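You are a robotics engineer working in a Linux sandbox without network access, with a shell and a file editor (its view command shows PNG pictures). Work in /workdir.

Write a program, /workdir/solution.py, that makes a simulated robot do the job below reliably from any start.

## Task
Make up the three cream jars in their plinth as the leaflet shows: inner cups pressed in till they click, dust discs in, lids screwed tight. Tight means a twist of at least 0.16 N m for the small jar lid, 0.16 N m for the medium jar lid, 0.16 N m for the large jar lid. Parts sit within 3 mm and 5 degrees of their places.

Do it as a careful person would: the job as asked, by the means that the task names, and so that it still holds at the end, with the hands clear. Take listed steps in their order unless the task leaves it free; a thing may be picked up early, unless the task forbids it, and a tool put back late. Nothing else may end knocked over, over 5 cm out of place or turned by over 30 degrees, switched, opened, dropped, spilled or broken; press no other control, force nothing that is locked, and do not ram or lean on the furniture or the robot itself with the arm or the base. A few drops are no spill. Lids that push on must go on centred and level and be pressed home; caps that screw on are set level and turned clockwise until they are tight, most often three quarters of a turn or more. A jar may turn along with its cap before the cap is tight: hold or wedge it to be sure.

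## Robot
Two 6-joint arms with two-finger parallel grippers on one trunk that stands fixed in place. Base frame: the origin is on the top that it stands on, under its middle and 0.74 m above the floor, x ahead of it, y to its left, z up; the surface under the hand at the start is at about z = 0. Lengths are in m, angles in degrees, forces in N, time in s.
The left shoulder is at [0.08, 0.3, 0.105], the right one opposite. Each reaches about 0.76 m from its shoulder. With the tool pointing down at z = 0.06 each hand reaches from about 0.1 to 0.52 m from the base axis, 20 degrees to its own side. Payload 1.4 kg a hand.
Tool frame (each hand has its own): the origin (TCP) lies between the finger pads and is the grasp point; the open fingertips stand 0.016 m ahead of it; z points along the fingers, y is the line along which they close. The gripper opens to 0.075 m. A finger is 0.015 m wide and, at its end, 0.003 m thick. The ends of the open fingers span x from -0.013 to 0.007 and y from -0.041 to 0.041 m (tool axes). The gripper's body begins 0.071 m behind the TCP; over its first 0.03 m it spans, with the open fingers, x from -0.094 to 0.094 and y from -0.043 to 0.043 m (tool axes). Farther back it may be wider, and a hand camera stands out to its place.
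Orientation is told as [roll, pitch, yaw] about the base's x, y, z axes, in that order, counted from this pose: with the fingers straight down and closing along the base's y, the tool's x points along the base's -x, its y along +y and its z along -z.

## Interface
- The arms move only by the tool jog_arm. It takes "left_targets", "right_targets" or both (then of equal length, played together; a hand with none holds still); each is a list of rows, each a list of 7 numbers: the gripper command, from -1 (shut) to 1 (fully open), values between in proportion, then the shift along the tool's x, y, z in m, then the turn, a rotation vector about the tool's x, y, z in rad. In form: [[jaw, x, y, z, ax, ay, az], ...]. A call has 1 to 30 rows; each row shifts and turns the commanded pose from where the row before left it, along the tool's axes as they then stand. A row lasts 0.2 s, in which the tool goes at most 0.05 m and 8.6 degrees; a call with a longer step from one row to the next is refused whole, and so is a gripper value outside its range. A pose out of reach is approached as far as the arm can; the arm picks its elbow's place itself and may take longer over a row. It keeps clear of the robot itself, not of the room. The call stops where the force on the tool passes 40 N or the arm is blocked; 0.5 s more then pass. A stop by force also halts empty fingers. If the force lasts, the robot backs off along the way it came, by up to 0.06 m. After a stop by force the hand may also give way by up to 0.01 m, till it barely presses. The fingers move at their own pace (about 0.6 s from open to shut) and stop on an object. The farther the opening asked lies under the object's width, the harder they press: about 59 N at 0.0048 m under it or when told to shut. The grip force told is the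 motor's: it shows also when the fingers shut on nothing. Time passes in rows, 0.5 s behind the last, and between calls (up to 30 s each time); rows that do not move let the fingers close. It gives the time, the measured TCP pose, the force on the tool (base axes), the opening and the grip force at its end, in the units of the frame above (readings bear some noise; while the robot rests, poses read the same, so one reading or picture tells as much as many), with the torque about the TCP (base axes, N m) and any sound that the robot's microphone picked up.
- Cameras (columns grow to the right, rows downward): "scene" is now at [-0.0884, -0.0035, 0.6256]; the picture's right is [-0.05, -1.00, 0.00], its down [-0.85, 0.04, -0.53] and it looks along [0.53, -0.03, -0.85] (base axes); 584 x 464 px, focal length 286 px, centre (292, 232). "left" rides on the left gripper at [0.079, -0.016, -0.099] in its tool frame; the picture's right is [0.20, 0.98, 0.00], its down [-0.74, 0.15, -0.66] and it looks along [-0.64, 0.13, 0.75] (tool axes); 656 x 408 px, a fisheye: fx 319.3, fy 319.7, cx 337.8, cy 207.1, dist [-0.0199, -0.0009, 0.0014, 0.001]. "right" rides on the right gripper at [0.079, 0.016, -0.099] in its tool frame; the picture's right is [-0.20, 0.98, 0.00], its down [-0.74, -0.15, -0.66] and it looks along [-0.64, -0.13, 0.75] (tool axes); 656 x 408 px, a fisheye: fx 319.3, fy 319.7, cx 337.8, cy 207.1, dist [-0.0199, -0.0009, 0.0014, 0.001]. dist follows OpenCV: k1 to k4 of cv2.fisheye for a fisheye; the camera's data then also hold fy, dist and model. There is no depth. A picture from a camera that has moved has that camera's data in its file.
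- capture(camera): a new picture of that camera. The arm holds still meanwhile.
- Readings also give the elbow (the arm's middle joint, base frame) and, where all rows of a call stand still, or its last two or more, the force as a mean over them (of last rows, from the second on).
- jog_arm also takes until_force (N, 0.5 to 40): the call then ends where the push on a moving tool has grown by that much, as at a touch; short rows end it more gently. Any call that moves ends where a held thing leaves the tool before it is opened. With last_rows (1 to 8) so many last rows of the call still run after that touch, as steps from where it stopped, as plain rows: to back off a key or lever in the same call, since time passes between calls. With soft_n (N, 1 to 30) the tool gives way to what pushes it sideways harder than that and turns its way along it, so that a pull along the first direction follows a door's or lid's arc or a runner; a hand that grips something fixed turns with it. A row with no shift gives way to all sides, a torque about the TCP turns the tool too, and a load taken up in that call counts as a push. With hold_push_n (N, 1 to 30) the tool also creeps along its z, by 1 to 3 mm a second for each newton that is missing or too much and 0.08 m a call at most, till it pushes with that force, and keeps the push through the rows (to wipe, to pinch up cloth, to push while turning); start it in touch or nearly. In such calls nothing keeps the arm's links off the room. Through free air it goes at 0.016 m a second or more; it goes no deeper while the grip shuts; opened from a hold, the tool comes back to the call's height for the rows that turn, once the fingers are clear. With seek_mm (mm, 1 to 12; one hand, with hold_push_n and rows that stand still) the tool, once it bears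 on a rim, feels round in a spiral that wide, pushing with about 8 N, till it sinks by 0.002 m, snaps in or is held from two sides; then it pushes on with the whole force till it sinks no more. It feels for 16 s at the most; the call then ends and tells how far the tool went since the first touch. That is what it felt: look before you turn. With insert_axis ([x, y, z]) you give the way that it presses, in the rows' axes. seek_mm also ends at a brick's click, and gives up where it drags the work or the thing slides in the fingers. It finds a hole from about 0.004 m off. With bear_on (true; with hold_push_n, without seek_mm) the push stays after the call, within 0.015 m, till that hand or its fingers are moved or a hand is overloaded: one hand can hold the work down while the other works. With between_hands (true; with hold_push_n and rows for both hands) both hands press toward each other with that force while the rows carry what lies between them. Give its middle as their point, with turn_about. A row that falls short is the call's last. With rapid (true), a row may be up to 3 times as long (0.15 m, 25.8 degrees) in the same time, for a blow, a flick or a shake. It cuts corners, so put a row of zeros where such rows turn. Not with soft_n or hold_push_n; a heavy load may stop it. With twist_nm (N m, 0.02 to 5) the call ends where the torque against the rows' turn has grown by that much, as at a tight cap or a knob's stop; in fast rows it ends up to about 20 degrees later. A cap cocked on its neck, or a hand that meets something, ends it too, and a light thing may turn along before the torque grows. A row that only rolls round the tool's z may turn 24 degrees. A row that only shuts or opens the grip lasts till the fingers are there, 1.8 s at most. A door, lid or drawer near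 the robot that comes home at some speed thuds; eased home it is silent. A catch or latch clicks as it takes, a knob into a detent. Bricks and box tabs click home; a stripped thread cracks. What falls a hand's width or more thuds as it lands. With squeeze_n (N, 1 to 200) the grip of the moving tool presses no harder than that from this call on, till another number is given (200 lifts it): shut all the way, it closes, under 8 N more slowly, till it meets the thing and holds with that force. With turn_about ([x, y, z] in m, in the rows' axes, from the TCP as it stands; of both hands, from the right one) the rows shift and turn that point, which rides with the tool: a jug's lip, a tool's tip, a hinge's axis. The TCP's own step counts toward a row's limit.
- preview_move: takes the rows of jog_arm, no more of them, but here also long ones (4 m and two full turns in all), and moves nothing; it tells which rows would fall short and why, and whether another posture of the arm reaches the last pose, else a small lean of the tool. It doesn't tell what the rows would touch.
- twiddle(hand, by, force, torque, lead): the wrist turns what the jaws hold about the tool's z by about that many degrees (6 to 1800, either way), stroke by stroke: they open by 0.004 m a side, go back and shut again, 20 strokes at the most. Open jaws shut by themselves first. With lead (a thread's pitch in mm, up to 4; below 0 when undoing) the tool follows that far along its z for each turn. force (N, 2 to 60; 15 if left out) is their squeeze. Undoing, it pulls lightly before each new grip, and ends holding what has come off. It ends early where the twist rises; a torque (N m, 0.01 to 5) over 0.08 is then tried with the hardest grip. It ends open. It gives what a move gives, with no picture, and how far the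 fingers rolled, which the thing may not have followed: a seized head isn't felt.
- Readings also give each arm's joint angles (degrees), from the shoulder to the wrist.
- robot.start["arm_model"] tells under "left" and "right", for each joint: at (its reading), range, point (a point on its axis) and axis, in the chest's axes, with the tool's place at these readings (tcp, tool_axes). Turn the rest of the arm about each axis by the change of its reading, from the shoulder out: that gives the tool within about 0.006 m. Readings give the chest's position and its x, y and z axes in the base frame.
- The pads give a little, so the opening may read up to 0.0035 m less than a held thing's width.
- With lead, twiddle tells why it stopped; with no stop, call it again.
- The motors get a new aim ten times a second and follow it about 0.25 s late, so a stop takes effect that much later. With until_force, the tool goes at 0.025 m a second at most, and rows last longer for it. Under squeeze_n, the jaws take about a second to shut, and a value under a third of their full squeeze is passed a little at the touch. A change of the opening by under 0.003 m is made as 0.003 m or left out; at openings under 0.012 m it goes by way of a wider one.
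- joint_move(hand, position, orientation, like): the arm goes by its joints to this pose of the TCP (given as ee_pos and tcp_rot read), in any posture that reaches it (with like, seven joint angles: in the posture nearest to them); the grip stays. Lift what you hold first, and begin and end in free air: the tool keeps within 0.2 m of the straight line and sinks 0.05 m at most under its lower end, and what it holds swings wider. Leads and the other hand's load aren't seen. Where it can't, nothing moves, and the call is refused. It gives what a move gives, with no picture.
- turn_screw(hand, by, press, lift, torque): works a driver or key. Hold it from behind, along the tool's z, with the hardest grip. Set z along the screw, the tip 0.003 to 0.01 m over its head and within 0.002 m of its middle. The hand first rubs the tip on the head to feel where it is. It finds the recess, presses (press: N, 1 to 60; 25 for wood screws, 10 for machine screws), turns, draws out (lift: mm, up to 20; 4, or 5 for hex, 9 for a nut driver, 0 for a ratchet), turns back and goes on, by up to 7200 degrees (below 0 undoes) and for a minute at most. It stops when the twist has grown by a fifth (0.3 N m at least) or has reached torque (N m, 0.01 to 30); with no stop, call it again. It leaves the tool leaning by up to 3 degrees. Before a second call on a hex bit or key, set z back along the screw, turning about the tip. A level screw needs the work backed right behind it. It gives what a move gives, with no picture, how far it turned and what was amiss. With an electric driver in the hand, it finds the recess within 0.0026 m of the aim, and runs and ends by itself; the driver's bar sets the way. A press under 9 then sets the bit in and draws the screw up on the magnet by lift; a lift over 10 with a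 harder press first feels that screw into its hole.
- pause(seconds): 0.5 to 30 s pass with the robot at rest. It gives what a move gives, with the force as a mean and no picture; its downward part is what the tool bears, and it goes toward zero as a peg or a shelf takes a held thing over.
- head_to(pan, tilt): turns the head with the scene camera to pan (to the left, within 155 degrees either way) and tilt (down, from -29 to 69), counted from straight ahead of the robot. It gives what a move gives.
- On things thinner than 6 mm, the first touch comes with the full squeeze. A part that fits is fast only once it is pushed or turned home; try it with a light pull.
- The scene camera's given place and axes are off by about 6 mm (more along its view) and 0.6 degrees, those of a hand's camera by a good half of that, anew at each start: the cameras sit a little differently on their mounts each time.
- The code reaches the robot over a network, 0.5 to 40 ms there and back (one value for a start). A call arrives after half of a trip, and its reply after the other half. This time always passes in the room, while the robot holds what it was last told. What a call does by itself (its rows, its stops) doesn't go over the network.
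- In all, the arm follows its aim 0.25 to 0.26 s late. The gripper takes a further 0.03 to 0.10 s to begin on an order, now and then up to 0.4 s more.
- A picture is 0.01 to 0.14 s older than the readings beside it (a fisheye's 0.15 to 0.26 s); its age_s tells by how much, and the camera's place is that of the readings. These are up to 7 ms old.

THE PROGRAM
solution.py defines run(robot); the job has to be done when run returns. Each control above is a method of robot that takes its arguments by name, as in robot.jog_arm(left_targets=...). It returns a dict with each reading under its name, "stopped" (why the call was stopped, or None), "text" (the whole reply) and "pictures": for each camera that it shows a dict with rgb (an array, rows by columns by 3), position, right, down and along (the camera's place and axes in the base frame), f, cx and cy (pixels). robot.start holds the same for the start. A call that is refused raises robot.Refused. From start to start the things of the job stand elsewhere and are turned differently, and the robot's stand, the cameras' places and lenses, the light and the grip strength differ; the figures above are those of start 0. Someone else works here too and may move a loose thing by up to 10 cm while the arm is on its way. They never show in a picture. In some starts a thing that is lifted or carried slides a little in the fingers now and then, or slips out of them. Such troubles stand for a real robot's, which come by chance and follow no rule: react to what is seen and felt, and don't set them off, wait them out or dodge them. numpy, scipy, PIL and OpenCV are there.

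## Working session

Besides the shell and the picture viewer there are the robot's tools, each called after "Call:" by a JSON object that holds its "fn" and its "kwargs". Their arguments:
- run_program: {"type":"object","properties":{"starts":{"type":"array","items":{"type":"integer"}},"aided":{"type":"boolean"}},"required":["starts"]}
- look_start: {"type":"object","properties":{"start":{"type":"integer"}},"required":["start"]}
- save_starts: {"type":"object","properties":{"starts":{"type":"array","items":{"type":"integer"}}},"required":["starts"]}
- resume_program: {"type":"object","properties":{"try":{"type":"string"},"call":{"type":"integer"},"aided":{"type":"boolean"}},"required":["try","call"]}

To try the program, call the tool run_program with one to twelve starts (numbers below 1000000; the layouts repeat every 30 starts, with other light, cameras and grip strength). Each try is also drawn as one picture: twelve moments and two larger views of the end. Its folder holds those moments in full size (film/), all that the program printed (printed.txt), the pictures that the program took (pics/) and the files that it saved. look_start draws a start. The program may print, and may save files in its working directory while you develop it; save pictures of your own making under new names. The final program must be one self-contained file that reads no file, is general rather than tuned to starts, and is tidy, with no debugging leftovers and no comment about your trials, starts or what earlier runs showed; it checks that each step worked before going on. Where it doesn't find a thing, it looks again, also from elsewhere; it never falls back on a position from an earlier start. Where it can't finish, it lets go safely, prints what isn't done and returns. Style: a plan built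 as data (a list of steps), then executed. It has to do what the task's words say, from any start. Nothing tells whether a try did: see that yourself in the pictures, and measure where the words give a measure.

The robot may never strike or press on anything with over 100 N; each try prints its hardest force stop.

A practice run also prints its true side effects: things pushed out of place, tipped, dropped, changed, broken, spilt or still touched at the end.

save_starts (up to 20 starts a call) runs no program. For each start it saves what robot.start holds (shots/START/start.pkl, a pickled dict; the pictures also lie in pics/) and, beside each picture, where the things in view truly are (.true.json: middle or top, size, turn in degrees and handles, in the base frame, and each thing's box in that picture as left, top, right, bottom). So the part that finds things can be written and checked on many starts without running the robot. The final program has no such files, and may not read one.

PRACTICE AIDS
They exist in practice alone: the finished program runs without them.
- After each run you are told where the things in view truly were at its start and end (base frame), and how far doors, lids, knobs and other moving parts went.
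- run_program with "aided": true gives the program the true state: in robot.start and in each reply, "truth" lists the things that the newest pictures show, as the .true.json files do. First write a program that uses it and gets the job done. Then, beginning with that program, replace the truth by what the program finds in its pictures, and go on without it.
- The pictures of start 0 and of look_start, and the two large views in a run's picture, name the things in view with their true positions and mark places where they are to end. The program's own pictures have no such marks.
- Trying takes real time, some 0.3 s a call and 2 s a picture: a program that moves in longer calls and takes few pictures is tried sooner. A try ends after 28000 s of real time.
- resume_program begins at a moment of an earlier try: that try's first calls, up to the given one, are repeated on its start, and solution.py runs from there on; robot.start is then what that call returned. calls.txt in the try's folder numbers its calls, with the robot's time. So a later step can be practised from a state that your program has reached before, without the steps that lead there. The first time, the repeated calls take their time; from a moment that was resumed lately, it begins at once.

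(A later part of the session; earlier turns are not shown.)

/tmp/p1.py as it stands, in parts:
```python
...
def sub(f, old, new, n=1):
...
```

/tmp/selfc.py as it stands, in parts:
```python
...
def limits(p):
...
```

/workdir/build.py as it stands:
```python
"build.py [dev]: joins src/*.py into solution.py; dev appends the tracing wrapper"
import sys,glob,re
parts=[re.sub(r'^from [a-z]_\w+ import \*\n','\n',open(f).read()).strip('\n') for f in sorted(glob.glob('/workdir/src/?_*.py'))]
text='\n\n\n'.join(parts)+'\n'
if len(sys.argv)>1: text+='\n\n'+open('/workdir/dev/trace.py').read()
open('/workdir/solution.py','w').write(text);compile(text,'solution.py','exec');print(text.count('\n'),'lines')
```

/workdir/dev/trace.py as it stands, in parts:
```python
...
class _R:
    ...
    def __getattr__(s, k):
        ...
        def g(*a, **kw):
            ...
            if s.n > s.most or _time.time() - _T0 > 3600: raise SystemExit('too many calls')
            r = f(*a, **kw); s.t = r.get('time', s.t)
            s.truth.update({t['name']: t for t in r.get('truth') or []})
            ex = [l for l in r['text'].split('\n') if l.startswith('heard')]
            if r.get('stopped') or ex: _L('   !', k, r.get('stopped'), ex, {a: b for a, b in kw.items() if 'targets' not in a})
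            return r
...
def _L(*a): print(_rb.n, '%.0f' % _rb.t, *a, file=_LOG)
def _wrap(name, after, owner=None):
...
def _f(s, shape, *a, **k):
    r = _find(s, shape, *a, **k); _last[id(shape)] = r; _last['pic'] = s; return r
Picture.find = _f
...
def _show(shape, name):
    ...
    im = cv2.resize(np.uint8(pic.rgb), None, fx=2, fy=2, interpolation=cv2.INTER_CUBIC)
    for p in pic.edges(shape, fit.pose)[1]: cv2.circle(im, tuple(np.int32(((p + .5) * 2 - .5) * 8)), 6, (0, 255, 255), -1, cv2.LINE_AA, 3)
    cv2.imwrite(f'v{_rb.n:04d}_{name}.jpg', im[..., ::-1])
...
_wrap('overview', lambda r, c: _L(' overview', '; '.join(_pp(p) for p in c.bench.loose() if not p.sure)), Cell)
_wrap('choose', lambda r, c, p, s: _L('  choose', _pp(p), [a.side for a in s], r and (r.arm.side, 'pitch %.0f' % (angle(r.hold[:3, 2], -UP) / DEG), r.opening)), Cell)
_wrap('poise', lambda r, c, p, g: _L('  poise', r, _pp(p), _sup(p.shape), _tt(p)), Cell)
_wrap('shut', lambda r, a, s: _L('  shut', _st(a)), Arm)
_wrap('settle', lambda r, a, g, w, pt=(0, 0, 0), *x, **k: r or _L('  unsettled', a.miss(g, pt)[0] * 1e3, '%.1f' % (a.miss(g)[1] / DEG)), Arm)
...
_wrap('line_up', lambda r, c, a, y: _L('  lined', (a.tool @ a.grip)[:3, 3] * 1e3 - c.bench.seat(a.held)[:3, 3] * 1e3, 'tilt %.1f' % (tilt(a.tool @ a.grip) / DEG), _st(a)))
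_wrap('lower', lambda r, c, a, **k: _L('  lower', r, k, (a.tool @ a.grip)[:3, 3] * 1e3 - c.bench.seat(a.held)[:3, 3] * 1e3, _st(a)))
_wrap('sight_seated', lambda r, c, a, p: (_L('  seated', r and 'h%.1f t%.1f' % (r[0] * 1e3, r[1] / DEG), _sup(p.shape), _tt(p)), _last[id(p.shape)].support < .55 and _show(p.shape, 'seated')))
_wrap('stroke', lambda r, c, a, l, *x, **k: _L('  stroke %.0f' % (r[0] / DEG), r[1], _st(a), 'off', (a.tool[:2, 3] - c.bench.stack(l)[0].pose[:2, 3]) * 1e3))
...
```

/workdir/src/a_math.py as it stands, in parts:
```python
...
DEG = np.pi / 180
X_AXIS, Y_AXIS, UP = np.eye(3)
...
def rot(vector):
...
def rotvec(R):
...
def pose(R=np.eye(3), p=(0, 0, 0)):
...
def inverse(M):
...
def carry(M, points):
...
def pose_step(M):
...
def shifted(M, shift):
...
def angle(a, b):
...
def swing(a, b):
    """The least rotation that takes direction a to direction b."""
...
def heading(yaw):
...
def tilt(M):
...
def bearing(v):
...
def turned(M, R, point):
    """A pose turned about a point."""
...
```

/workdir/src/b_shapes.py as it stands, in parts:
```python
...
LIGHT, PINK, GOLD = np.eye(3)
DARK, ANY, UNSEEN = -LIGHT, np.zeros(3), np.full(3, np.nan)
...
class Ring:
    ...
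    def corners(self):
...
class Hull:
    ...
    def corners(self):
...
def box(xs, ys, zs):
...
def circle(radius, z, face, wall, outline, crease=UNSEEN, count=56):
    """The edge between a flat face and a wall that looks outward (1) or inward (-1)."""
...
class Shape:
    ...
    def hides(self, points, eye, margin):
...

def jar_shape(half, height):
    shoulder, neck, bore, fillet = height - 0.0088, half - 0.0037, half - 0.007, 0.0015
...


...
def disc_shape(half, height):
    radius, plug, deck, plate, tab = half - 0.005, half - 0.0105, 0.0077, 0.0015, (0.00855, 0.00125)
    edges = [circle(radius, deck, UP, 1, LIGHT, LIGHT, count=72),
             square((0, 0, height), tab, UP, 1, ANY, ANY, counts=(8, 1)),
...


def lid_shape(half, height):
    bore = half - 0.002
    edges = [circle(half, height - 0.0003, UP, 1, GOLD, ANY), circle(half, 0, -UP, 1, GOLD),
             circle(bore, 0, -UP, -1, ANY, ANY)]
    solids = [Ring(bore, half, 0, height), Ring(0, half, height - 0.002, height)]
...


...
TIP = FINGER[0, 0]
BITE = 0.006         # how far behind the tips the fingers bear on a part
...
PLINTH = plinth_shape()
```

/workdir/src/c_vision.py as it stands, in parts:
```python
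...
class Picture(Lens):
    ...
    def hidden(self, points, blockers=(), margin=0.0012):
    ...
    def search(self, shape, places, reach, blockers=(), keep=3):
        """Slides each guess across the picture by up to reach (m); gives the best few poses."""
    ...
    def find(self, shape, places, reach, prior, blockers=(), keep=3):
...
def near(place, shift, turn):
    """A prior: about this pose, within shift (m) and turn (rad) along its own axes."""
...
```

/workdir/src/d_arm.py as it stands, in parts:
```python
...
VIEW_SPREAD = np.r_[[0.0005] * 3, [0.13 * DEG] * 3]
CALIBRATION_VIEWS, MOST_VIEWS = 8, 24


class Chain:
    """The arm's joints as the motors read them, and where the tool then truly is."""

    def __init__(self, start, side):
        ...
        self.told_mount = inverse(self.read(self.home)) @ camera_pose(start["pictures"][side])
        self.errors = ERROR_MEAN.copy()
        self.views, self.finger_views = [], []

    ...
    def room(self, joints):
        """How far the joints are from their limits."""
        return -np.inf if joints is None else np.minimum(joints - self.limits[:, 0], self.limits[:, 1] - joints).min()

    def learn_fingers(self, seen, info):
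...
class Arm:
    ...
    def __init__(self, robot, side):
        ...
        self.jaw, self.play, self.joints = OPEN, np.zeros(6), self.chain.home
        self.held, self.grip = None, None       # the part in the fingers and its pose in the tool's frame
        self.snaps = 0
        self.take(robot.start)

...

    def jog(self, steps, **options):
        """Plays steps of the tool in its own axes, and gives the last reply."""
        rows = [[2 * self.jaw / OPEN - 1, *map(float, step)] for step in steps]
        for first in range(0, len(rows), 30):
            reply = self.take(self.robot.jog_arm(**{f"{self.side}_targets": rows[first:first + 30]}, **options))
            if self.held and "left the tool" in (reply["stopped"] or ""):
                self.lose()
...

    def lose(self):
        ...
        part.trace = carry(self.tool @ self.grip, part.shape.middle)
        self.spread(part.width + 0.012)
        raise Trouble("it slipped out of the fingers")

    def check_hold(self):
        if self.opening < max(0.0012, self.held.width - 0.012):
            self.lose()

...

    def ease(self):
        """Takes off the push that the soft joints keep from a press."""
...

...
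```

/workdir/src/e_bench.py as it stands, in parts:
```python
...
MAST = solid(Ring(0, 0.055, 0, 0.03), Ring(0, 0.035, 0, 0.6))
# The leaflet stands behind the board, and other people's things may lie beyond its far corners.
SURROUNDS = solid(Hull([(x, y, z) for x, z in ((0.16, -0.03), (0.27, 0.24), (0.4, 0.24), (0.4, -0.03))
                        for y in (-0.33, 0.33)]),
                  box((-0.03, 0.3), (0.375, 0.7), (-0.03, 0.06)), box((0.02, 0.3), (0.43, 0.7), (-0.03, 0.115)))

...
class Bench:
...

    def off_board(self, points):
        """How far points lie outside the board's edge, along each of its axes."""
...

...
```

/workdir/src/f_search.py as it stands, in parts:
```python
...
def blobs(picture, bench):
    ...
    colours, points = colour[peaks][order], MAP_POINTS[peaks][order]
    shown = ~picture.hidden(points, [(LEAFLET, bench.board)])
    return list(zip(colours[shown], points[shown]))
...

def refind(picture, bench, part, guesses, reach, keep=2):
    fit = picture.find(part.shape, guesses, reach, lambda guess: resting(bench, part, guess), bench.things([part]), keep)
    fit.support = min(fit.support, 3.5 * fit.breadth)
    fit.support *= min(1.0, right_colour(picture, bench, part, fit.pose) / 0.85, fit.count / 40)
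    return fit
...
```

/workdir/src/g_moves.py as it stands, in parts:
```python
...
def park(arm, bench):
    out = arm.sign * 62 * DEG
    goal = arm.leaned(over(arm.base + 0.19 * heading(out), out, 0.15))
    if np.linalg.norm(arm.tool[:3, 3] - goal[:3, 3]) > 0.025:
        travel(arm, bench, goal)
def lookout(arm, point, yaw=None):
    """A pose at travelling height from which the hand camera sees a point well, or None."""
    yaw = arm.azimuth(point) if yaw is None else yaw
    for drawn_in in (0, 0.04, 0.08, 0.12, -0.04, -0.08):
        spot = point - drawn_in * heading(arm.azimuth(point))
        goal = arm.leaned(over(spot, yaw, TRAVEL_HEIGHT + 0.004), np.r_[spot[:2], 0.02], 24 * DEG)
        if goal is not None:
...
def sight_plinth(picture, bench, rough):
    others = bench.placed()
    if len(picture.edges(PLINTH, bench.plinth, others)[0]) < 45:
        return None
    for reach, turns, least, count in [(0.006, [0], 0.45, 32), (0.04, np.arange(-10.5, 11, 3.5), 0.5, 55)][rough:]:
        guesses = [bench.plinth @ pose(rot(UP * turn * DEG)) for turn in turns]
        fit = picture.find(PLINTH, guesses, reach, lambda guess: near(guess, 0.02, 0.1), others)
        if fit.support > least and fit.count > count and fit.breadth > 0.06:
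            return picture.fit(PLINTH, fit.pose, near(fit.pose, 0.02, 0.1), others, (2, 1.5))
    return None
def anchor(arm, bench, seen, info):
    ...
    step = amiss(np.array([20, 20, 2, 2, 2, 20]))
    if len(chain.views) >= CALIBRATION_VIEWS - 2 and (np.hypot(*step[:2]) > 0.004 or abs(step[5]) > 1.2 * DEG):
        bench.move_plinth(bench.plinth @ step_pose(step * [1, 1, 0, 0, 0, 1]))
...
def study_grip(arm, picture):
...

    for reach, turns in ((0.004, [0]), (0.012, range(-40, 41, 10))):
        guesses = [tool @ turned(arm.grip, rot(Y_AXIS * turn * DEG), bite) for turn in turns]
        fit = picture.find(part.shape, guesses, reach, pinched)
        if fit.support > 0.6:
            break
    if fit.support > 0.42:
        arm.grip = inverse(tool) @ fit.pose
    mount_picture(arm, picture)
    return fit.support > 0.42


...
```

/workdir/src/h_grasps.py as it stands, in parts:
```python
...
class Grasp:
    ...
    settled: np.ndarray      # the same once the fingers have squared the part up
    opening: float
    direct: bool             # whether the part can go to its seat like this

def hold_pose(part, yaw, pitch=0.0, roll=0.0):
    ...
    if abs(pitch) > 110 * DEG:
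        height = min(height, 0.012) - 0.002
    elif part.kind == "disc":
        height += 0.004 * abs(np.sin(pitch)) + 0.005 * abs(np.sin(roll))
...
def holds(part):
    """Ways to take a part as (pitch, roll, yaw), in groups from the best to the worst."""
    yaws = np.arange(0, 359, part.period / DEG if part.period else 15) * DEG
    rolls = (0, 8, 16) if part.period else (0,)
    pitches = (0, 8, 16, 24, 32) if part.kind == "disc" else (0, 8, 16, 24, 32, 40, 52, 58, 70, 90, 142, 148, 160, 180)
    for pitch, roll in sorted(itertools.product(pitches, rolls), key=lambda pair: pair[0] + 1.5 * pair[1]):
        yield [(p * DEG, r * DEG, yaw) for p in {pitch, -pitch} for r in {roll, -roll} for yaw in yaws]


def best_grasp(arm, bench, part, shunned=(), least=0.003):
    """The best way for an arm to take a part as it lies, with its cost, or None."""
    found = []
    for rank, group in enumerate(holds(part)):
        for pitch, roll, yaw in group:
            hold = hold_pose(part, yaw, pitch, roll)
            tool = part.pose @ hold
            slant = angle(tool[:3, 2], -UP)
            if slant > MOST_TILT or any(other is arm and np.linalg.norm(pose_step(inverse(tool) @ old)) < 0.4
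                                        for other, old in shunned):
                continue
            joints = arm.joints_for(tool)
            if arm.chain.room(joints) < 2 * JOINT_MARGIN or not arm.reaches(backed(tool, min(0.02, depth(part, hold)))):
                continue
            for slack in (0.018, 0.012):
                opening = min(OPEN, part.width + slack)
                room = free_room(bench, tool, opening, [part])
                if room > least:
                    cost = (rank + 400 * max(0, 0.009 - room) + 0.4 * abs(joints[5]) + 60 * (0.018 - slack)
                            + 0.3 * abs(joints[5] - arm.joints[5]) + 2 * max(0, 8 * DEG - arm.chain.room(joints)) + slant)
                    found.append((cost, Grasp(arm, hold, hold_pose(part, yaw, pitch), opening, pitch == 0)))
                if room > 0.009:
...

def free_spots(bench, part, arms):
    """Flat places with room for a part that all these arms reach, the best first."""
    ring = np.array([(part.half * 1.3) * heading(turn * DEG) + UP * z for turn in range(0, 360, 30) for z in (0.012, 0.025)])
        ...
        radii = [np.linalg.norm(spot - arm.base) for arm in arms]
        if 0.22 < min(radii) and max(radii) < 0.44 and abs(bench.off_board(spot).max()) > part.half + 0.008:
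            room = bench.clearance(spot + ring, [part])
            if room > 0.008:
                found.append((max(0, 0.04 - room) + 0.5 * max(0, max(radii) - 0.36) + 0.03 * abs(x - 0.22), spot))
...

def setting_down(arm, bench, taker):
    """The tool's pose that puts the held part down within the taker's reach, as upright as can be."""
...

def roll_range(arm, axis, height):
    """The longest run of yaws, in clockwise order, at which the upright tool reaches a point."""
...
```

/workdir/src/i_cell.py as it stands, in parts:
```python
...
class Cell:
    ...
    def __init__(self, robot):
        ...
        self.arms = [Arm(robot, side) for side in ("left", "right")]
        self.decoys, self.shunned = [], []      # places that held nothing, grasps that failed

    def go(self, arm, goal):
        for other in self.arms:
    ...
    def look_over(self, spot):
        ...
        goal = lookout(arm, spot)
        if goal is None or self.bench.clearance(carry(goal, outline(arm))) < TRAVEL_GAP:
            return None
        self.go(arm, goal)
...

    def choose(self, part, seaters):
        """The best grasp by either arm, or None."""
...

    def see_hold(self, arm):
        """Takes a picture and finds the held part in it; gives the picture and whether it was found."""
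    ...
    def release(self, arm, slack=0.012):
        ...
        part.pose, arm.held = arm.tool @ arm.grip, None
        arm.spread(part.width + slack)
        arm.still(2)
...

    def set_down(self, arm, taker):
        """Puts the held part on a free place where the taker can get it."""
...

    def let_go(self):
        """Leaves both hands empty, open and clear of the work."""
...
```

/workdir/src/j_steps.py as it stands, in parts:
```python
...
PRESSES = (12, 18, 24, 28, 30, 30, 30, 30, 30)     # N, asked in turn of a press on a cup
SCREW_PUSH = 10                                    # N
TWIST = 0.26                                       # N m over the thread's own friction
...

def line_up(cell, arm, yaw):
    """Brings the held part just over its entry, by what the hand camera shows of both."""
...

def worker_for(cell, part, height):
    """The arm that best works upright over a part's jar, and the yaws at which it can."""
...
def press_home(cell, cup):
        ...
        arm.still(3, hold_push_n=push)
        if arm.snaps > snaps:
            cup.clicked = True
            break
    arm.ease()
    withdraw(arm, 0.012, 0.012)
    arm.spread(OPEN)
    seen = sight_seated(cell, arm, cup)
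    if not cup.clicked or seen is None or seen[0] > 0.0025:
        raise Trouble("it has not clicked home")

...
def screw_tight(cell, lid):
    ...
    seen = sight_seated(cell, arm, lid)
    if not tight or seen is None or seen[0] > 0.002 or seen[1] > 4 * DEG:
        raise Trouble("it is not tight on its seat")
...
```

View /tmp/m.png

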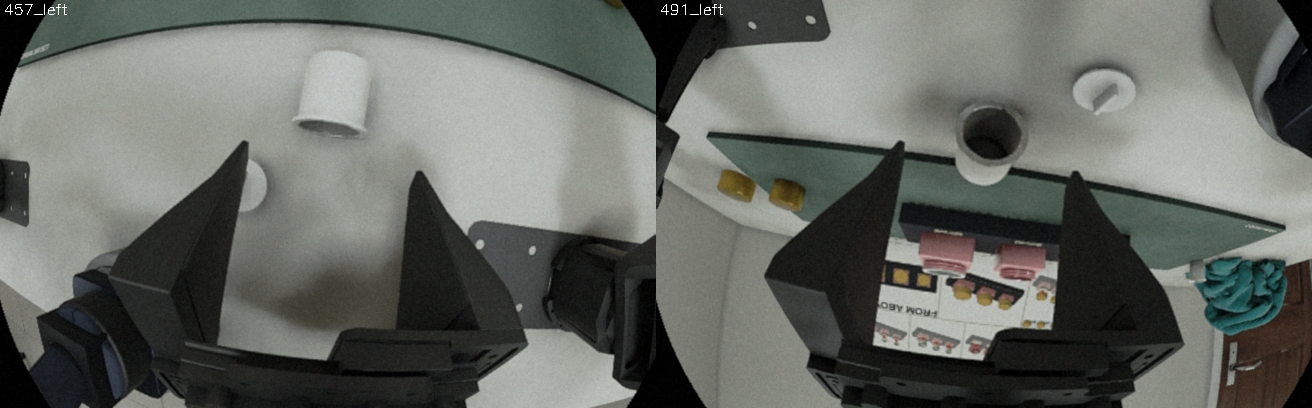

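```bash
cd /workdir && cp /tmp/p1.py dev/sub.py && cat > /tmp/e1.py <<'EOF'
exec(open('/workdir/dev/sub.py').read())
# ---- shapes
sub('b_shapes.py','''    radius, plug, deck, plate, tab = half - 0.005, half - 0.0105, 0.0077, 0.0015, (0.00855, 0.00125)
''','''    radius, plug, deck, plate, tab = half - 0.00475, half - 0.0105, 0.0077, 0.0015, (0.00855, 0.00125)
''')
sub('b_shapes.py','''    bore = half - 0.002
    edges = [circle(half, height - 0.0003, UP, 1, GOLD, ANY), circle(half, 0, -UP, 1, GOLD),
''','''    bore = half - 0.002
    edges = [circle(half, height - 0.0003, UP, 1, GOLD, ANY), circle(half, 0, -UP, 1, GOLD - 0.4 * PINK),
''')
sub('b_shapes.py','''def jar_shape(half, height):''','''class Group:
    """Shapes at fixed places to one another, to be fitted as one."""

    def __init__(self, members):
        self.members = members

    def contour(self, eye):
        contours = []
        for shape, place in self.members:
            points, outward, keys, seen = shape.contour(carry(inverse(place), eye))
            points = carry(place, points)
            for other, there in self.members:
                if other is not shape:
                    seen[seen] = ~other.hides(carry(inverse(there), points[seen]), carry(inverse(there), eye), 0.0005)
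            contours.append((points, outward @ place[:3, :3].T, keys, seen))
        return [np.concatenate(column) for column in zip(*contours)]


def jar_shape(half, height):''')
# ---- arm
sub('d_arm.py','''CALIBRATION_VIEWS, MOST_VIEWS = 8, 24
''','''CALIBRATION_VIEWS, MOST_VIEWS = 8, 24
# The robot keeps these balls round its hand (x, y, z, radius) off the column under each shoulder.
GUARDS = np.array([[0.098, -0.02, -0.088, 0.072], [-0.019, 0, -0.051, 0.125], [-0.121, 0, -0.065, 0.14]])
COLUMN_TOPS = np.array([0.117, 0.4])     # of the arm's own, and of the other arm
''')
sub('d_arm.py','''        self.errors = ERROR_MEAN.copy()
''','''        self.columns = self.points[0, :2] * np.array([(1, 1), (1, -1)])
        self.guards = GUARDS[:, :3] * (1, np.sign(self.points[0, 1]), 1)
        self.errors = ERROR_MEAN.copy()
''')
sub('d_arm.py','''        """How far the joints are from their limits."""
        return -np.inf if joints is None else np.minimum(joints - self.limits[:, 0], self.limits[:, 1] - joints).min()
''','''        """How far the joints are from their limits, or about how far from bringing the hand to a column."""
        if joints is None:
            return -np.inf
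        balls = carry(self.read(joints), self.guards)[:, None]
        gaps = np.hypot(np.linalg.norm(balls[..., :2] - self.columns, axis=2), (balls[..., 2] - COLUMN_TOPS).clip(0))
        return min(*(joints - self.limits[:, 0]), *(self.limits[:, 1] - joints), (gaps - GUARDS[:, 3:]).min() / 0.2)
''')
sub('d_arm.py','''        self.held, self.grip = None, None       # the part in the fingers and its pose in the tool's frame
''','''        self.held, self.grip = None, None       # the part in the fingers and its pose in the tool's frame
        self.span = 0.0                         # its width between them
''')
sub('d_arm.py','''    def jog(self, steps, **options):
        """Plays steps of the tool in its own axes, and gives the last reply."""
        rows = [[2 * self.jaw / OPEN - 1, *map(float, step)] for step in steps]
        for first in range(0, len(rows), 30):
            reply = self.take(self.robot.jog_arm(**{f"{self.side}_targets": rows[first:first + 30]}, **options))
''','''    def targets(self, steps):
        return {f"{self.side}_targets": [[2 * self.jaw / OPEN - 1, *map(float, step)] for step in steps]}

    def allows(self, goal):
        """Asks the robot whether it would let the tool get to a pose."""
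        reads = [self.read, *map(self.chain.read, np.linspace(self.joints, self.joints_for(goal), 7)[1:])]
        reply = self.robot.preview_move(**self.targets(pose_step(inverse(a) @ b) for a, b in zip(reads, reads[1:])))
        return "6" not in str(reply.get(f"{self.side} hand would fall short", "")).split("(")[0]

    def jog(self, steps, **options):
        """Plays steps of the tool in its own axes, and gives the last reply."""
        for first in range(0, len(steps), 30):
            reply = self.take(self.robot.jog_arm(**self.targets(steps[first:first + 30]), **options))
''')
sub('d_arm.py','''        self.spread(part.width + 0.012)
''','''        self.spread(self.span + 0.012)
''')
sub('d_arm.py','''self.held.width - 0.012''','''self.span - 0.012''')
sub('d_arm.py','''    def ease(self):''','''    def feel_to(self, goal, point, force):
        """Goes gently to a pose near by, and tells whether it got there without meeting anything."""
        touches = 0
        for _ in range(6):
            touches += bool(self.glide(goal, 0.3, until_force=force)["stopped"])
            if touches > 1 or np.linalg.norm(self.miss(goal, point)[0]) < 0.004:
                break
        return np.linalg.norm(self.miss(goal, point)[0]) < 0.006

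    def ease(self):''')
# ---- bench
sub('e_bench.py','''# The leaflet stands behind the board, and other people's things may lie beyond its far corners.
''','''# The leaflet stands behind the board, other people's things lie to its left, and a wall stands to its right.
''')
sub('e_bench.py','''box((0.02, 0.3), (0.43, 0.7), (-0.03, 0.115)))''','''box((0.02, 0.3), (0.43, 0.7), (-0.03, 0.115)),
                  box((-0.6, 0.4), (-0.8, -0.67), (-0.03, 0.5)))''')
sub('e_bench.py','''    def off_board(self, points):''','''    def on_table(self, points):
        x, y = np.moveaxis(carry(inverse(self.board), points)[..., :2], -1, 0)
        return (x > -0.4) & (np.abs(y) < 0.64)

    def off_board(self, points):''')
sub('f_search.py','''    shown = ~picture.hidden(points, [(LEAFLET, bench.board)])''','''    shown = bench.on_table(points) & ~picture.hidden(points, [(LEAFLET, bench.board)])''')
sub('f_search.py','''def refind(picture, bench, part, guesses, reach, keep=2):
    fit = picture.find(part.shape, guesses, reach, lambda guess: resting(bench, part, guess), bench.things([part]), keep)
    fit.support = min(fit.support, 3.5 * fit.breadth)
''','''def follow_up(picture, bench, part, guesses, reach):
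    """Fits a resting part by its edges."""
    fit = picture.find(part.shape, guesses, reach, lambda guess: resting(bench, part, guess), bench.things([part]), 2)
    fit.support = min(fit.support, 3.5 * fit.breadth)
    return fit


def refind(picture, bench, part, guesses, reach):
    """The same, with its support cut down where the colour or the size in the picture is in doubt."""
    fit = follow_up(picture, bench, part, guesses, reach)
''')
# ---- moves
sub('g_moves.py','''    out = arm.sign * 62 * DEG
    goal = arm.leaned(over(arm.base + 0.19 * heading(out), out, 0.15))
''','''    """Draws the hand in and swings it as far to its own side as there is room."""
    for out in arm.sign * np.array([62, 50, 38, 26]) * DEG:
        goal = arm.leaned(over(arm.base + 0.19 * heading(out), out, 0.15))
        if bench.plinth is not None and bench.clearance(carry(goal, hand_points(OPEN))) > 0.035:
            break
''')
sub('g_moves.py','''    yaw = arm.azimuth(point) if yaw is None else yaw
    for drawn_in in (0, 0.04, 0.08, 0.12, -0.04, -0.08):
        spot = point - drawn_in * heading(arm.azimuth(point))
''','''    yaws = [arm.azimuth(point)] if yaw is None else [yaw, arm.azimuth(point)]
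    for yaw, drawn_in in itertools.product(yaws, (0, 0.04, 0.08, 0.12, -0.04, -0.08)):
        spot = point - drawn_in * heading(arm.azimuth(point))
''')
sub('g_moves.py','''    others = bench.placed()
    if len(picture.edges(PLINTH, bench.plinth, others)[0]) < 45:
        return None
''','''    """Fits the plinth, together with the jars that stand in it; gives None where too little shows."""
    jars = [part for part in bench.parts.values() if part.home and part.kind == "jar"]
    shape = Group([(PLINTH, np.eye(4))] + [(jar.shape, inverse(bench.plinth) @ bench.seat(jar)) for jar in jars])
    others = bench.placed(jars)
    if len(picture.edges(shape, bench.plinth, others)[0]) < 45:
        return None
''')
sub('g_moves.py','''picture.find(PLINTH, guesses, reach, lambda''','''picture.find(shape, guesses, reach, lambda''')
sub('g_moves.py','''return picture.fit(PLINTH, fit.pose,''','''return picture.fit(shape, fit.pose,''')
sub('g_moves.py','''(np.hypot(*step[:2]) > 0.004 or abs(step[5]) > 1.2 * DEG)''','''(np.hypot(*step[:2]) > 0.008 or abs(step[5]) > 2.5 * DEG)''')
sub('g_moves.py','''    for reach, turns in ((0.004, [0]), (0.012, range(-40, 41, 10))):
        guesses = [tool @ turned(arm.grip, rot(Y_AXIS * turn * DEG), bite) for turn in turns]
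        fit = picture.find(part.shape, guesses, reach, pinched)
        if fit.support > 0.6:
            break
    if fit.support > 0.42:
        arm.grip = inverse(tool) @ fit.pose
    mount_picture(arm, picture)
    return fit.support > 0.42
''','''    def search(reach, turns):
        guesses = [tool @ turned(arm.grip, rot(Y_AXIS * turn * DEG), bite) for turn in turns]
        return picture.find(part.shape, guesses, reach, pinched)

    fit = search(0.004, [0])
    if fit.support < 0.6:
        fit = max(fit, search(0.012, range(-40, 41, 10)), key=lambda other: other.support + 0.05 * (other is fit))
    unmoved = np.linalg.norm(pose_step(inverse(tool @ arm.grip) @ fit.pose)[:3]) < 0.0015
    if fit.support > 0.42:
        arm.grip = inverse(tool) @ fit.pose
    mount_picture(arm, picture)
    return fit.support > (0.3 if unmoved else 0.42)
''')
# ---- grasps
sub('h_grasps.py','''    opening: float
''','''    span: float              # the part's width between the fingers
    opening: float
''')
sub('h_grasps.py','''        height = min(height, 0.012) - 0.002
''','''        height = 0.004 if part.kind == "disc" else 0.01
''')
sub('h_grasps.py','''    yaws = np.arange(0, 359, part.period / DEG if part.period else 15) * DEG
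    rolls = (0, 8, 16) if part.period else (0,)
    pitches = (0, 8, 16, 24, 32) if part.kind == "disc" else (0, 8, 16, 24, 32, 40, 52, 58, 70, 90, 142, 148, 160, 180)
    for pitch, roll in sorted(itertools.product(pitches, rolls), key=lambda pair: pair[0] + 1.5 * pair[1]):
        yield [(p * DEG, r * DEG, yaw) for p in {pitch, -pitch} for r in {roll, -roll} for yaw in yaws]


def best_grasp(arm, bench, part, shunned=(), least=0.003):
    """The best way for an arm to take a part as it lies, with its cost, or None."""
    found = []
    for rank, group in enumerate(holds(part)):
        for pitch, roll, yaw in group:
            hold = hold_pose(part, yaw, pitch, roll)
            tool = part.pose @ hold
''','''    yaws = np.arange(0, 359, part.period / DEG if part.period else 15) * DEG
    rolls = (0, 8, 16) if part.period else (0,)
    steep = (116, 120, 124, 155) if part.kind == "disc" else (40, 52, 58, 70, 90, 142, 148, 160, 180)
    for pitch, roll in sorted(itertools.product((0, 8, 16, 24, 32, *steep), rolls), key=lambda pair: pair[0] + 1.5 * pair[1]):
        across = 90 * DEG * by_rim(part, pitch * DEG)
        yield [(p * DEG, r * DEG, yaw + across) for p in {pitch, -pitch} for r in {roll, -roll} for yaw in yaws]


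def by_rim(part, pitch):
    """A disc is taken by its tab, unless it lies on that."""
    return part.kind == "disc" and abs(pitch) > 110 * DEG


def best_grasp(arm, bench, part, place, shunned=(), least=0.003, margin=2 * JOINT_MARGIN):
    """The best way for an arm to take a part that lies at a place, with its cost, or None."""
    found = []
    for rank, group in enumerate(holds(part)):
        for pitch, roll, yaw in group:
            hold = hold_pose(part, yaw, pitch, roll)
            tool, span = place @ hold, 2 * part.half - 0.01 if by_rim(part, pitch) else part.width
''')
sub('h_grasps.py','''            if arm.chain.room(joints) < 2 * JOINT_MARGIN or not arm.reaches(backed(tool, min(0.02, depth(part, hold)))):
                continue
            for slack in (0.018, 0.012):
                opening = min(OPEN, part.width + slack)
''','''            spare = arm.chain.room(joints)
            if spare < margin or not arm.reaches(backed(tool, min(0.02, depth(part, hold))), margin / 2):
                continue
            for slack in (0.018, 0.012):
                opening = min(OPEN, span + slack)
''')
sub('h_grasps.py','''2 * max(0, 8 * DEG - arm.chain.room(joints)) + slant)
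                    found.append((cost, Grasp(arm, hold, hold_pose(part, yaw, pitch), opening, pitch == 0)))''',
'''4 * max(0, 8 * DEG - spare) + slant)
                    found.append((cost, Grasp(arm, hold, hold_pose(part, yaw, pitch), span, opening, pitch == 0)))''')
sub('h_grasps.py','''def free_spots(bench, part, arms):
    """Flat places with room for a part that all these arms reach, the best first."""''','''def free_spots(bench, part, arms, avoided):
    """Flat places with room for a part that all these arms reach, the best first."""''')
sub('h_grasps.py','''        if 0.22 < min(radii) and max(radii) < 0.44 and abs(bench.off_board(spot).max()) > part.half + 0.008:
            room = bench.clearance(spot + ring, [part])
''','''        if (0.22 < min(radii) and max(radii) < 0.44 and abs(bench.off_board(spot).max()) > part.half + 0.008
                and np.hypot(x, y) > 0.14 and all(np.linalg.norm((spot - other)[:2]) > 0.04 for other in avoided)):
            room = bench.clearance(spot + ring, [part])
''')
s=open('/workdir/src/h_grasps.py').read()
a=s.index('def setting_down'); b=s.index('def roll_range')
s=s[:a]+'''def laying(arm, bench, spot, slant, upright):
    """The tool's poses that put the held part down on a spot, the best first."""
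    part, grip, found = arm.held, arm.grip, []
    for yaw in np.arange(0, 359, 20) * DEG:
        R = over(spot, yaw, 0)[:3, :3] @ rot(Y_AXIS * slant) @ grip[:3, :3]
        tool = landed(bench, part, swing(R[:, 2], UP) @ R if upright else R, spot) @ inverse(grip)
        joints = arm.joints_for(shifted(tool, UP * 0.02))
        spare = min(arm.chain.room(joints), arm.chain.room(arm.joints_for(tool)))
        if spare > JOINT_MARGIN:
            room = free_room(bench, tool, arm.span + 0.014, [part])
            if room > 0.004:
                found.append((400 * max(0, 0.012 - room) + 0.4 * abs(joints[5] - arm.joints[5])
                              + 6 * max(0, 10 * DEG - spare), tool))
    return [tool for _, tool in sorted(found, key=lambda entry: entry[0])]


def setting_down(arm, bench, taker, spots):
    """The tool's pose that puts the held part down as upright as can be, or None.

    A part that can only be put on its side or head is so turned that the taker can right it further."""
    part, grip = arm.held, arm.grip
    pitch = np.arctan2(grip[0, 2], -grip[2, 2])

    def helps(place):
        option = best_grasp(taker, bench, part, place)
        return option is not None and angle(option[1].hold[:3, 2], -UP) < tilt(place) - 25 * DEG

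    leans = (0, 10, 20, 76, 82, 155) if part.kind == "disc" else (0, 10, 20, 90, 100, 110, 180)
    for choosy, lean in itertools.product((True, False), np.array(leans) * DEG):
        slant = pitch - np.sign(pitch) * lean
        if abs(slant) > MOST_TILT:
            continue
        for spot in spots:
            for tool in laying(arm, bench, spot, slant, lean == 0):
                if lean < 85 * DEG or not choosy or helps(tool @ grip):
                    return tool
    return None


'''+s[b:]
open('/workdir/src/h_grasps.py','w').write(s)
# ---- cell
sub('i_cell.py','''        if goal is None or self.bench.clearance(carry(goal, outline(arm))) < TRAVEL_GAP:
''','''        if goal is None or not self.bench.on_table(spot) or self.bench.clearance(carry(goal, outline(arm))) < TRAVEL_GAP:
''')
s=open('/workdir/src/i_cell.py').read()
a=s.index('    def choose'); b=s.index('    def see_hold')
s=s[:a]+'''    def choose(self, part, seaters, present=None):
        """The best grasp by either arm, or None. The arm that is present has the benefit of the doubt."""
        for least in (0.003, -0.001):
            options = [best_grasp(arm, self.bench, part, part.pose, self.shunned, least,
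                                  JOINT_MARGIN * (1 if arm is present else 2)) for arm in self.arms]
            options = [(cost + 4 * (grasp.arm not in seaters or not grasp.direct) - 2 * (grasp.arm is present), grasp)
                       for cost, grasp in filter(None, options)]
            if options:
                return min(options, key=lambda option: option[0])[1]
        return None

    def approach(self, part, seaters):
        """Brings a hand just over a part that it has seen from there; gives the grasp, or None if there is none."""
        if part.pose is None and part.trace is not None:
            self.look_for(part, [part.trace])
        part.trace = None
        for attempt in range(6):
            if part.pose is None and attempt < 4:
                self.overview()
            if part.pose is None:
                self.sweep(part)
            spot, grasp = part.middle, self.choose(part, seaters)
            arm = grasp.arm if grasp else self.nearest(spot)
            self.go(arm, lookout(arm, spot, grasp and yaw_of(part.pose @ grasp.hold)))
            if arm.jaw < OPEN:
                arm.spread(OPEN)
            if part not in self.look(arm, self.bench.on_plinth(spot)) and not part.sure:
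                self.decoys.append(spot)
                part.pose = None
                continue
            grasp = self.choose(part, seaters, arm)
            while grasp and grasp.arm is arm and (self.poised(part, grasp) is None or not arm.allows(part.pose @ grasp.hold)):
                self.shunned.append((arm, part.pose @ grasp.hold))
                grasp = self.choose(part, seaters, arm)
            if grasp is None or grasp.arm is arm and np.linalg.norm(part.middle - spot) < 0.04 and self.poise(part, grasp):
                return grasp
        raise Trouble("it is never where it was seen")

    def poised(self, part, grasp):
        """The tool's pose close over a grasp, or None where it can't be got to."""
        tool = part.pose @ grasp.hold
        goal = grasp.arm.leaned(backed(tool, depth(part, grasp.hold) + 0.02), tool[:3, 3])
        return None if goal is None or aloft(grasp.arm, goal) is None else goal

    def poise(self, part, grasp):
        """Looks at a part from close over its grasp; tells whether it is still there."""
        before = part.pose
        self.go(grasp.arm, self.poised(part, grasp))
        picture = snap(grasp.arm, self.bench)
        fit = follow_up(picture, self.bench, part, [part.pose], 0.006)
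        if fit.support < 0.5 or fit.count < 30 or np.linalg.norm(fit.pose[:3, 3] - before[:3, 3]) > 0.012:
            self.misses += 1
            if self.misses % 2 == 0:
                self.shunned.append((grasp.arm, before @ grasp.hold))
            part.pose, part.sure = None, False
            survey(picture, self.bench, self.bench.loose())
            return False
        spin = 0.0 if part.period else rotvec(before[:3, :3].T @ fit.pose[:3, :3])[2]
        part.pose, self.misses = fit.pose @ pose(rot(-UP * spin)), 0
        return True

    def take(self, part, grasp):
        """Shuts the poised hand on a part and lifts it."""
        arm, tool, bite = grasp.arm, part.pose @ grasp.hold, UP * (TIP - BITE)
        clear = depth(part, grasp.hold) + 0.005
        self.shunned.append((arm, tool))
        arm.spread(grasp.opening)
        above = arm.leaned(backed(tool, clear), carry(tool, UP * (TIP - clear)))
        if above is None:
            raise Trouble("it is out of reach")
        arm.glide(above, 0.5)
        arm.settle(above, 0.0012, bite, 0.003, tries=4)
        if not arm.feel_to(tool, bite, 10):
            withdraw(arm, clear)
            raise Trouble("the fingers met something on the way down")
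        arm.settle(tool, 0.0012, bite, 0.001, tries=5)
        arm.shut(part.squeeze)
        if not grasp.span - 0.0075 < arm.opening < grasp.span + 0.004 or arm.opening < 0.0012:
            arm.spread(grasp.opening)
            withdraw(arm, clear)
            raise Trouble("the fingers did not shut on it")
        self.shunned.pop()
        self.decoys.clear()
        arm.held, arm.grip, arm.span, part.pose, part.sure = part, inverse(grasp.settled), grasp.span, None, False
        lifted = arm.leaned(shifted(arm.tool, UP * 0.04))
        arm.draw(shifted(arm.tool, UP * 0.04) if lifted is None else lifted)

'''+s[b:]
a=s.index('    def set_down'); b=s.index('    def let_go')
s=s[:a]+'''    def spot_for(self, arm, taker):
        """The tool's pose that puts the held part on a free place where the taker can get it."""
        for avoided in ([tool[:3, 3] for _, tool in self.shunned], []):
            tool = setting_down(arm, self.bench, taker, free_spots(self.bench, arm.held, [arm, taker], avoided)[:60:3])
            if tool is not None:
                return tool
        raise Trouble("there is no free place to put it down")

    def set_down(self, arm, taker):
        part, tool = arm.held, self.spot_for(arm, taker)
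        self.go(arm, arm.leaned(shifted(tool, UP * 0.07), carry(tool, arm.grip[:3, 3])))
        picture, _ = self.see_hold(arm)
        survey(picture, self.bench, [other for other in self.bench.loose() if other is not part and other.pose is not None])
        tool = self.spot_for(arm, taker)
        self.go(arm, arm.leaned(shifted(tool, UP * 0.02)))
        arm.check_hold()
        arm.glide(shifted(tool, UP * 0.004), 0.3)
        for _ in range(4):
            if carry(arm.tool @ arm.grip, part.shape.corners)[:, 2].min() > self.bench.ground(tool[:3, 3]) + 0.001:
                arm.glide(tool, 0.3, until_force=8)
        self.release(arm, 0.016)
        if tilt(part.pose) < 30 * DEG:
            part.pose = landed(self.bench, part, swing(part.pose[:3, 2], UP) @ part.pose[:3, :3], part.middle)
            part.sure = True

    def make_room(self, part):
        """Moves away the loose part that stands closest to one that no hand can get at."""
        self.shunned.clear()
        apart = {other: np.linalg.norm(other.middle - part.middle) for other in self.bench.loose()
                 if other is not part and other.pose is not None}
        other = min(apart, key=apart.get, default=None)
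        grasp = self.approach(other, self.arms) if other and apart[other] < 0.08 else None
        if grasp is None:
            raise Trouble("no hand can get at it")
        self.shunned.append((None, other.pose))
        self.take(other, grasp)
        self.see_hold(grasp.arm)
        self.set_down(grasp.arm, grasp.arm)

    def fetch(self, part):
        """Gets a part square into a hand that can put it in its place, and gives that arm."""
        seaters = self.seaters(part)
        for _ in range(6):
            grasp = self.approach(part, seaters)
            if grasp is None:
                self.make_room(part)
                continue
            arm = grasp.arm
            self.take(part, grasp)
            _, seen = self.see_hold(arm)
            if seen and arm in seaters and angle(arm.grip[:3, 2], -UP) < 7 * DEG:
                return arm
            self.set_down(arm, arm if arm in seaters else seaters[0])
        raise Trouble("it would not sit square in the hand")

'''+s[b:]
s=s.replace('''        self.decoys, self.shunned = [], []      # places that held nothing, grasps that failed
''','''        self.decoys, self.shunned = [], []      # places that held nothing, grasps that failed
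        self.misses = 0                         # close looks in a row that did not show the part
''').replace('arm.spread(part.width + slack)','arm.spread(arm.span + slack)')
open('/workdir/src/i_cell.py','w').write(s)
# ---- steps
s=open('/workdir/src/j_steps.py').read()
a=s.index('def line_up'); b=s.index('def worker_for')
s=s[:a]+'''def over_seat(cell, arm, yaw, rise, aside=(0, 0, 0)):
    """The tool's pose that holds its part so high over the seat, or None."""
    tool = shifted(tool_at_seat(cell.bench, arm.held, arm.grip, yaw, rise), aside)
    return arm.leaned(tool, carry(tool, arm.grip[:3, 3]))


def line_up(cell, arm, yaw):
    """Brings the held part a little over its entry, by what the hand camera shows of both."""
    bench, part = cell.bench, arm.held
    entry = ENTRY[part.kind](part)
    cell.go(arm, over_seat(cell, arm, yaw, entry + 0.022))
    for attempt in range(4):
        picture, seen = cell.see_hold(arm)
        if part.kind != "jar":
            sight_jar(picture, bench, bench.stack(part)[0])
        goal = over_seat(cell, arm, yaw, entry + 0.007)
        if not seen or goal is None or angle(arm.grip[:3, 2], -UP) > 10 * DEG:
            raise Trouble("it has slid askew in the fingers")
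        shift, turn = arm.miss(goal, arm.grip[:3, 3])
        if attempt and np.hypot(*shift[:2]) < 0.0015 and turn < 1.5 * DEG:
            return
        arm.glide(goal, 0.3)
        arm.settle(goal, 0.001, arm.grip[:3, 3], 0.002, tries=5)


def height_over_seat(bench, part, place):
    return place[2, 3] - bench.seat(part)[2, 3]


def lower(cell, arm, yaw, aside):
    """Lets the held part down in short steps, steering at each, then with a light push; tells whether it went in."""
    part = arm.held
    entry, heights = ENTRY[part.kind](part), [height_over_seat(cell.bench, part, arm.tool @ arm.grip)]
    slack = {"jar": 0.004, "cup": part.height - 0.016, "disc": 0.003, "lid": 0.0065}[part.kind]
    while heights[-1] > entry - 0.0055 and len(heights) < 24:
        stalled = len(heights) > 5 and heights[-6] < min(entry + 0.003, heights[-1] + 0.001)
        goal = over_seat(cell, arm, yaw, heights[-1] - 0.0015, aside)
        if stalled or goal is None or arm.glide(goal)["stopped"]:
            break
        heights.append(height_over_seat(cell.bench, part, arm.tool @ arm.grip))
    if heights[-1] < entry - 0.002 or part.kind == "cup":
        arm.still(int(max(0, heights[-1]) / 0.002) + 3, hold_push_n=4, insert_axis=list(-arm.grip[:3, 2]))
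    arm.check_hold()
    return height_over_seat(cell.bench, part, arm.tool @ arm.grip) < slack


def sight_seated(cell, arm, part):
    """Looks at a part on its seat; gives how high over it and how tilted it is, or None."""
    bench, picture = cell.bench, snap(arm, cell.bench)
    seat = bench.seat(part)
    spins = [0.0]
    if part.kind == "disc":
        spins = np.arange(0, 180, 15) * DEG if part.pose is None else [bearing(seat[:3, :3].T @ part.pose[:3, 0])]
    guesses = [seat @ pose(rot(UP * spin), UP * rise) for spin in spins for rise in (0, 0.004)]
    fit = picture.find(part.shape, guesses, 0.004, lambda guess: near(guess, (0.002, 0.002, 0.004), 3 * DEG),
                       bench.things([part]))
    if fit.support < 0.4 or np.linalg.norm(fit.pose[:2, 3] - seat[:2, 3]) > 0.005:
        return None
    part.pose = fit.pose
    return height_over_seat(bench, part, fit.pose), tilt(fit.pose)


def sits_right(cell, arm, part):
    """Looks whether a part is on its seat."""
    seen = sight_seated(cell, arm, part)
    most = {"jar": 0.003, "cup": 0.016, "disc": 0.0035, "lid": 0.008}[part.kind]
    return seen is not None and seen[0] < most and seen[1] < 6 * DEG


def put_in(cell, part):
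    """Fetches a part and sets it on its seat, unless it has fallen there."""
    seat = cell.bench.seat(part)[:3, 3]
    arm = part.trace is not None and np.linalg.norm(part.trace[:2] - seat[:2]) < 0.03 and cell.look_over(seat)
    if not arm or not sits_right(cell, arm, part):
        arm = cell.fetch(part)
        insert(cell, arm)
        if not sits_right(cell, arm, part) and part.kind != "cup":
            raise Trouble("it does not sit right")
    part.home, part.trace = True, None
    if part.kind == "jar":
        part.pose = cell.bench.seat(part)


def insert(cell, arm):
    """Sets the held part on its seat and lets it go. A lid is started on its thread."""
    part, snaps = arm.held, arm.snaps
    for aside in ASIDES:
        option = seating(arm, cell.bench, part, arm.grip)
        if option is None:
            raise Trouble("its place is out of reach")
        line_up(cell, arm, option[1])
        if lower(cell, arm, option[1], arm.tool[:3, :3] @ aside):
            break
        arm.draw(backed(arm.tool, 0.015))
    else:
        raise Trouble("it does not go in")
    if part.kind == "lid":
        stroke(cell, arm, part)
        arm.ease()
    cell.release(arm)
    part.trace, part.clicked = part.middle, arm.snaps > snaps
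    arm.spread(OPEN)


'''+s[b:]
s=s.replace('''SCREW_PUSH = 10 ''','''ASIDES = 0.0014 * np.array([(0, 0, 0), (0, 0, 0), (1, 0, 0), (-1, 0, 0), (0, 1, 0), (0, -1, 0)])
SCREW_PUSH = 10 ''')
s=s.replace('''    seen = sight_seated(cell, arm, cup)
    if not cup.clicked or seen is None or seen[0] > 0.0025:
''','''    sight_seated(cell, arm, cup)
    if not cup.clicked:
''')
s=s.replace('''    if not tight or seen is None or seen[0] > 0.002 or seen[1] > 4 * DEG:''','''    if not tight or seen is None or seen[0] > 0.0028 or seen[1] > 5 * DEG:''')
open('/workdir/src/j_steps.py','w').write(s)
EOF
python3 /tmp/e1.py && python3 build.py dev; grep -n "best_grasp\|setting_down\|free_spots" dev/*.py | cut -c1-80 | head
```

```text
2160 lines
```

```bash
cd /workdir && cat > /tmp/e2.py <<'EOF'
exec(open('/workdir/dev/sub.py').read())
sub('j_steps.py','min(entry + 0.003, heights[-1] + 0.001)','min(entry + 0.0045, heights[-1] + 0.001)')
sub('j_steps.py','entry + 0.007)','entry + 0.008)')
sub('j_steps.py','''        if arm.snaps > snaps:
            cup.clicked = True
            break
    arm.ease()
''','''        if arm.snaps > snaps:
            break
    arm.ease()
    cup.clicked |= arm.snaps > snaps
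''')
sub('h_grasps.py','''            if slant > MOST_TILT or any(other is arm and np.linalg.norm(pose_step(inverse(tool) @ old)) < 0.4
                                        for other, old in shunned):
''','''            if slant > MOST_TILT or any(other is arm and alike(tool, old) for other, old in shunned):
''')
sub('h_grasps.py','''def best_grasp(''','''def alike(A, B):
    step = pose_step(inverse(A) @ B)
    return np.linalg.norm(step[:3]) < 0.03 and np.linalg.norm(step[3:]) < 20 * DEG


def best_grasp(''')
p='/workdir/dev/trace.py'; s=open(p).read()
s=s.replace("_last[id(shape)] = r;","_last[id(PLINTH if isinstance(shape, Group) else shape)] = r;")
s=s.replace("lambda r, c, p, s: _L('  choose'","lambda r, c, p, s, *x: _L('  choose'")
s=s.replace("_wrap('lower', lambda r, c, a, **k: _L('  lower', r, k,","_wrap('lower', lambda r, c, a, y, k: _L('  lower', r, a.held.kind, k * 1e3,")
s=s.replace("    for p in pic.edges(shape, fit.pose)[1]:","    pic.blockers = pic.blockers[:1]\n    for p in pic.edges(shape, fit.pose)[1]:")
s=s.replace("_wrap('shut',","_wrap('allows', lambda r, a, g: r or _L('  DISALLOWED', a.side, g[:3, 3] * 1e3, _rb.last[:200]), Arm)\n_wrap('make_room', lambda r, c, p: _L('  MADE ROOM'), Cell)\n_wrap('shut',")
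s=s.replace("s.t = r.get('time', s.t)","s.t = r.get('time', s.t); s.last = r['text']")
s=s.replace("_L('  seated', r and","_L('  seated', p.kind, (p.pose[:2, 3] - c.bench.seat(p)[:2, 3]) * 1e3 if r else None, r and")
s=s.replace("r.get('stopped'), ex,","(r.get('stopped') or '')[:75], ex,")
open(p,'w').write(s)
EOF
python3 /tmp/e2.py && python3 build.py dev; ls shots | tr '\n' ' '; ls shots/3 shots/3/pics; head -c 900 dev/m2.py; sed -n 1,30p dev/lib0.py | cut -c1-200
```

```text
2167 lines
0 1 10 11 12 13 14 15 16 17 18 19 2 20 21 22 23 24 25 26 27 28 29 3 4 5 6 7 8 9 shots/3:
pics
start.pkl

shots/3/pics:
000_left.json
000_left.png
000_left.true.json
000_right.json
000_right.png
000_right.true.json
000_scene.json
000_scene.png
000_scene.true.json
import sys,pickle,json;sys.path.insert(0,'/workdir/src')
from f_eyes import *
T=[]
for s in range(30):
    st=pickle.load(open(f'../shots/{s}/start.pkl','rb'));rgb=st['pictures']['scene']['rgb']
    th={t['name']:t for t in json.load(open(f'../shots/{s}/pics/000_scene.true.json'))['things']}
    for n,t in th.items():
        if ('disc' in n or 'cup' in n) and t['foot_top_z'][0]<.004 and ('disc' in n or s%3==0 or t['tilt']>40):
            b=t['box'];im=cv2.resize(cv2.getRectSubPix(rgb,(40,40),((b[0]+b[2])/2,(b[1]+b[3])/2)),None,fx=3.2,fy=3.2,interpolation=cv2.INTER_CUBIC)
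            cv2.putText(im,f'{s} {n[0]}{n.split()[2][0]}',(2,12),0,.4,(255,0,0),1);T.append(im)
T=T[:60];T+=[T[0]*0]*(-len(T)%12)
cv2.imwrite('/tmp/m.png',np.vstack([np.hstack(T[i:i+12]) for i in range(0,len(T),12)])[...,::-1])
import sys; sys.path.insert(0,'/workdir/dev')
from kin import *
import numpy as np, pickle, cv2
def proj(p,X):
    "camera-frame points to pixels"
    X=np.asarray(X,float)
    if 'dist' not in p: return X[...,:2]/X[...,2:]*p['f']+[p['cx'],p['cy']]
    r=np.hypot(X[...,0],X[...,1])+1e-12; t=np.arctan2(r,X[...,2]); k=p['dist']; t2=t*t
    d=t*(1+t2*(k[0]+t2*(k[1]+t2*(k[2]+t2*k[3]))))/r
    return np.stack([X[...,0]*d*p['f']+p['cx'],X[...,1]*d*p['fy']+p['cy']],-1)
def camT(p):
    u,_,v=np.linalg.svd(np.array([p['right'],p['down'],p['along']]).T); return T(u@v,p['position'])
def inv(M): return T(M[:3,:3].T,-M[:3,:3].T@M[:3,3])
def app(M,X): return np.asarray(X)@M[:3,:3].T+M[:3,3]
class Arm:
    def __init__(s,robot,side):
        s.robot=robot;s.side=side;s.k=Kin(robot.start,side);s.r=robot.start;s.jaw=1;s.log=[]
        s.mount=inv(s.pose())@camT(robot.start['pictures'][side])
    def pose(s): return T(Rof(s.r[s.side+'_tcp_rot']),s.r[s.side+'_ee_pos'])
    def q(s): return np.radians(s.r[s.side+'_joint angles'])[J]
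    def jog(s,rows,**kw):
        for i in range(0,len(rows),30):
            s.r=s.robot.jog_arm(**{s.side+'_targets':[[float(v) for v in r] for r in rows[i:i+30]]},**kw)
            if s.r['stopped']: print('STOP',s.r['stopped']);break
        return s.r
    def solve(s,G):
        q=s.k.q0.copy(); b=s.k.pt[0]; az=np.arctan2(G[1,3]-b[1],G[0,3]-b[0]); q[0]=az*s.k.ax[0,2]
        yaw=np.arctan2(-G[0,1],G[1,1]); d=(yaw-az+np.pi)%(2*np.pi)-np.pi; q[5]=d*np.sign(s.k.ax[5,2])
        q,e=s.k.ik(G,q)
        m=min((q-s.k.lim[:,0]).min(),(s.k.lim[:,1]-q).min())
```

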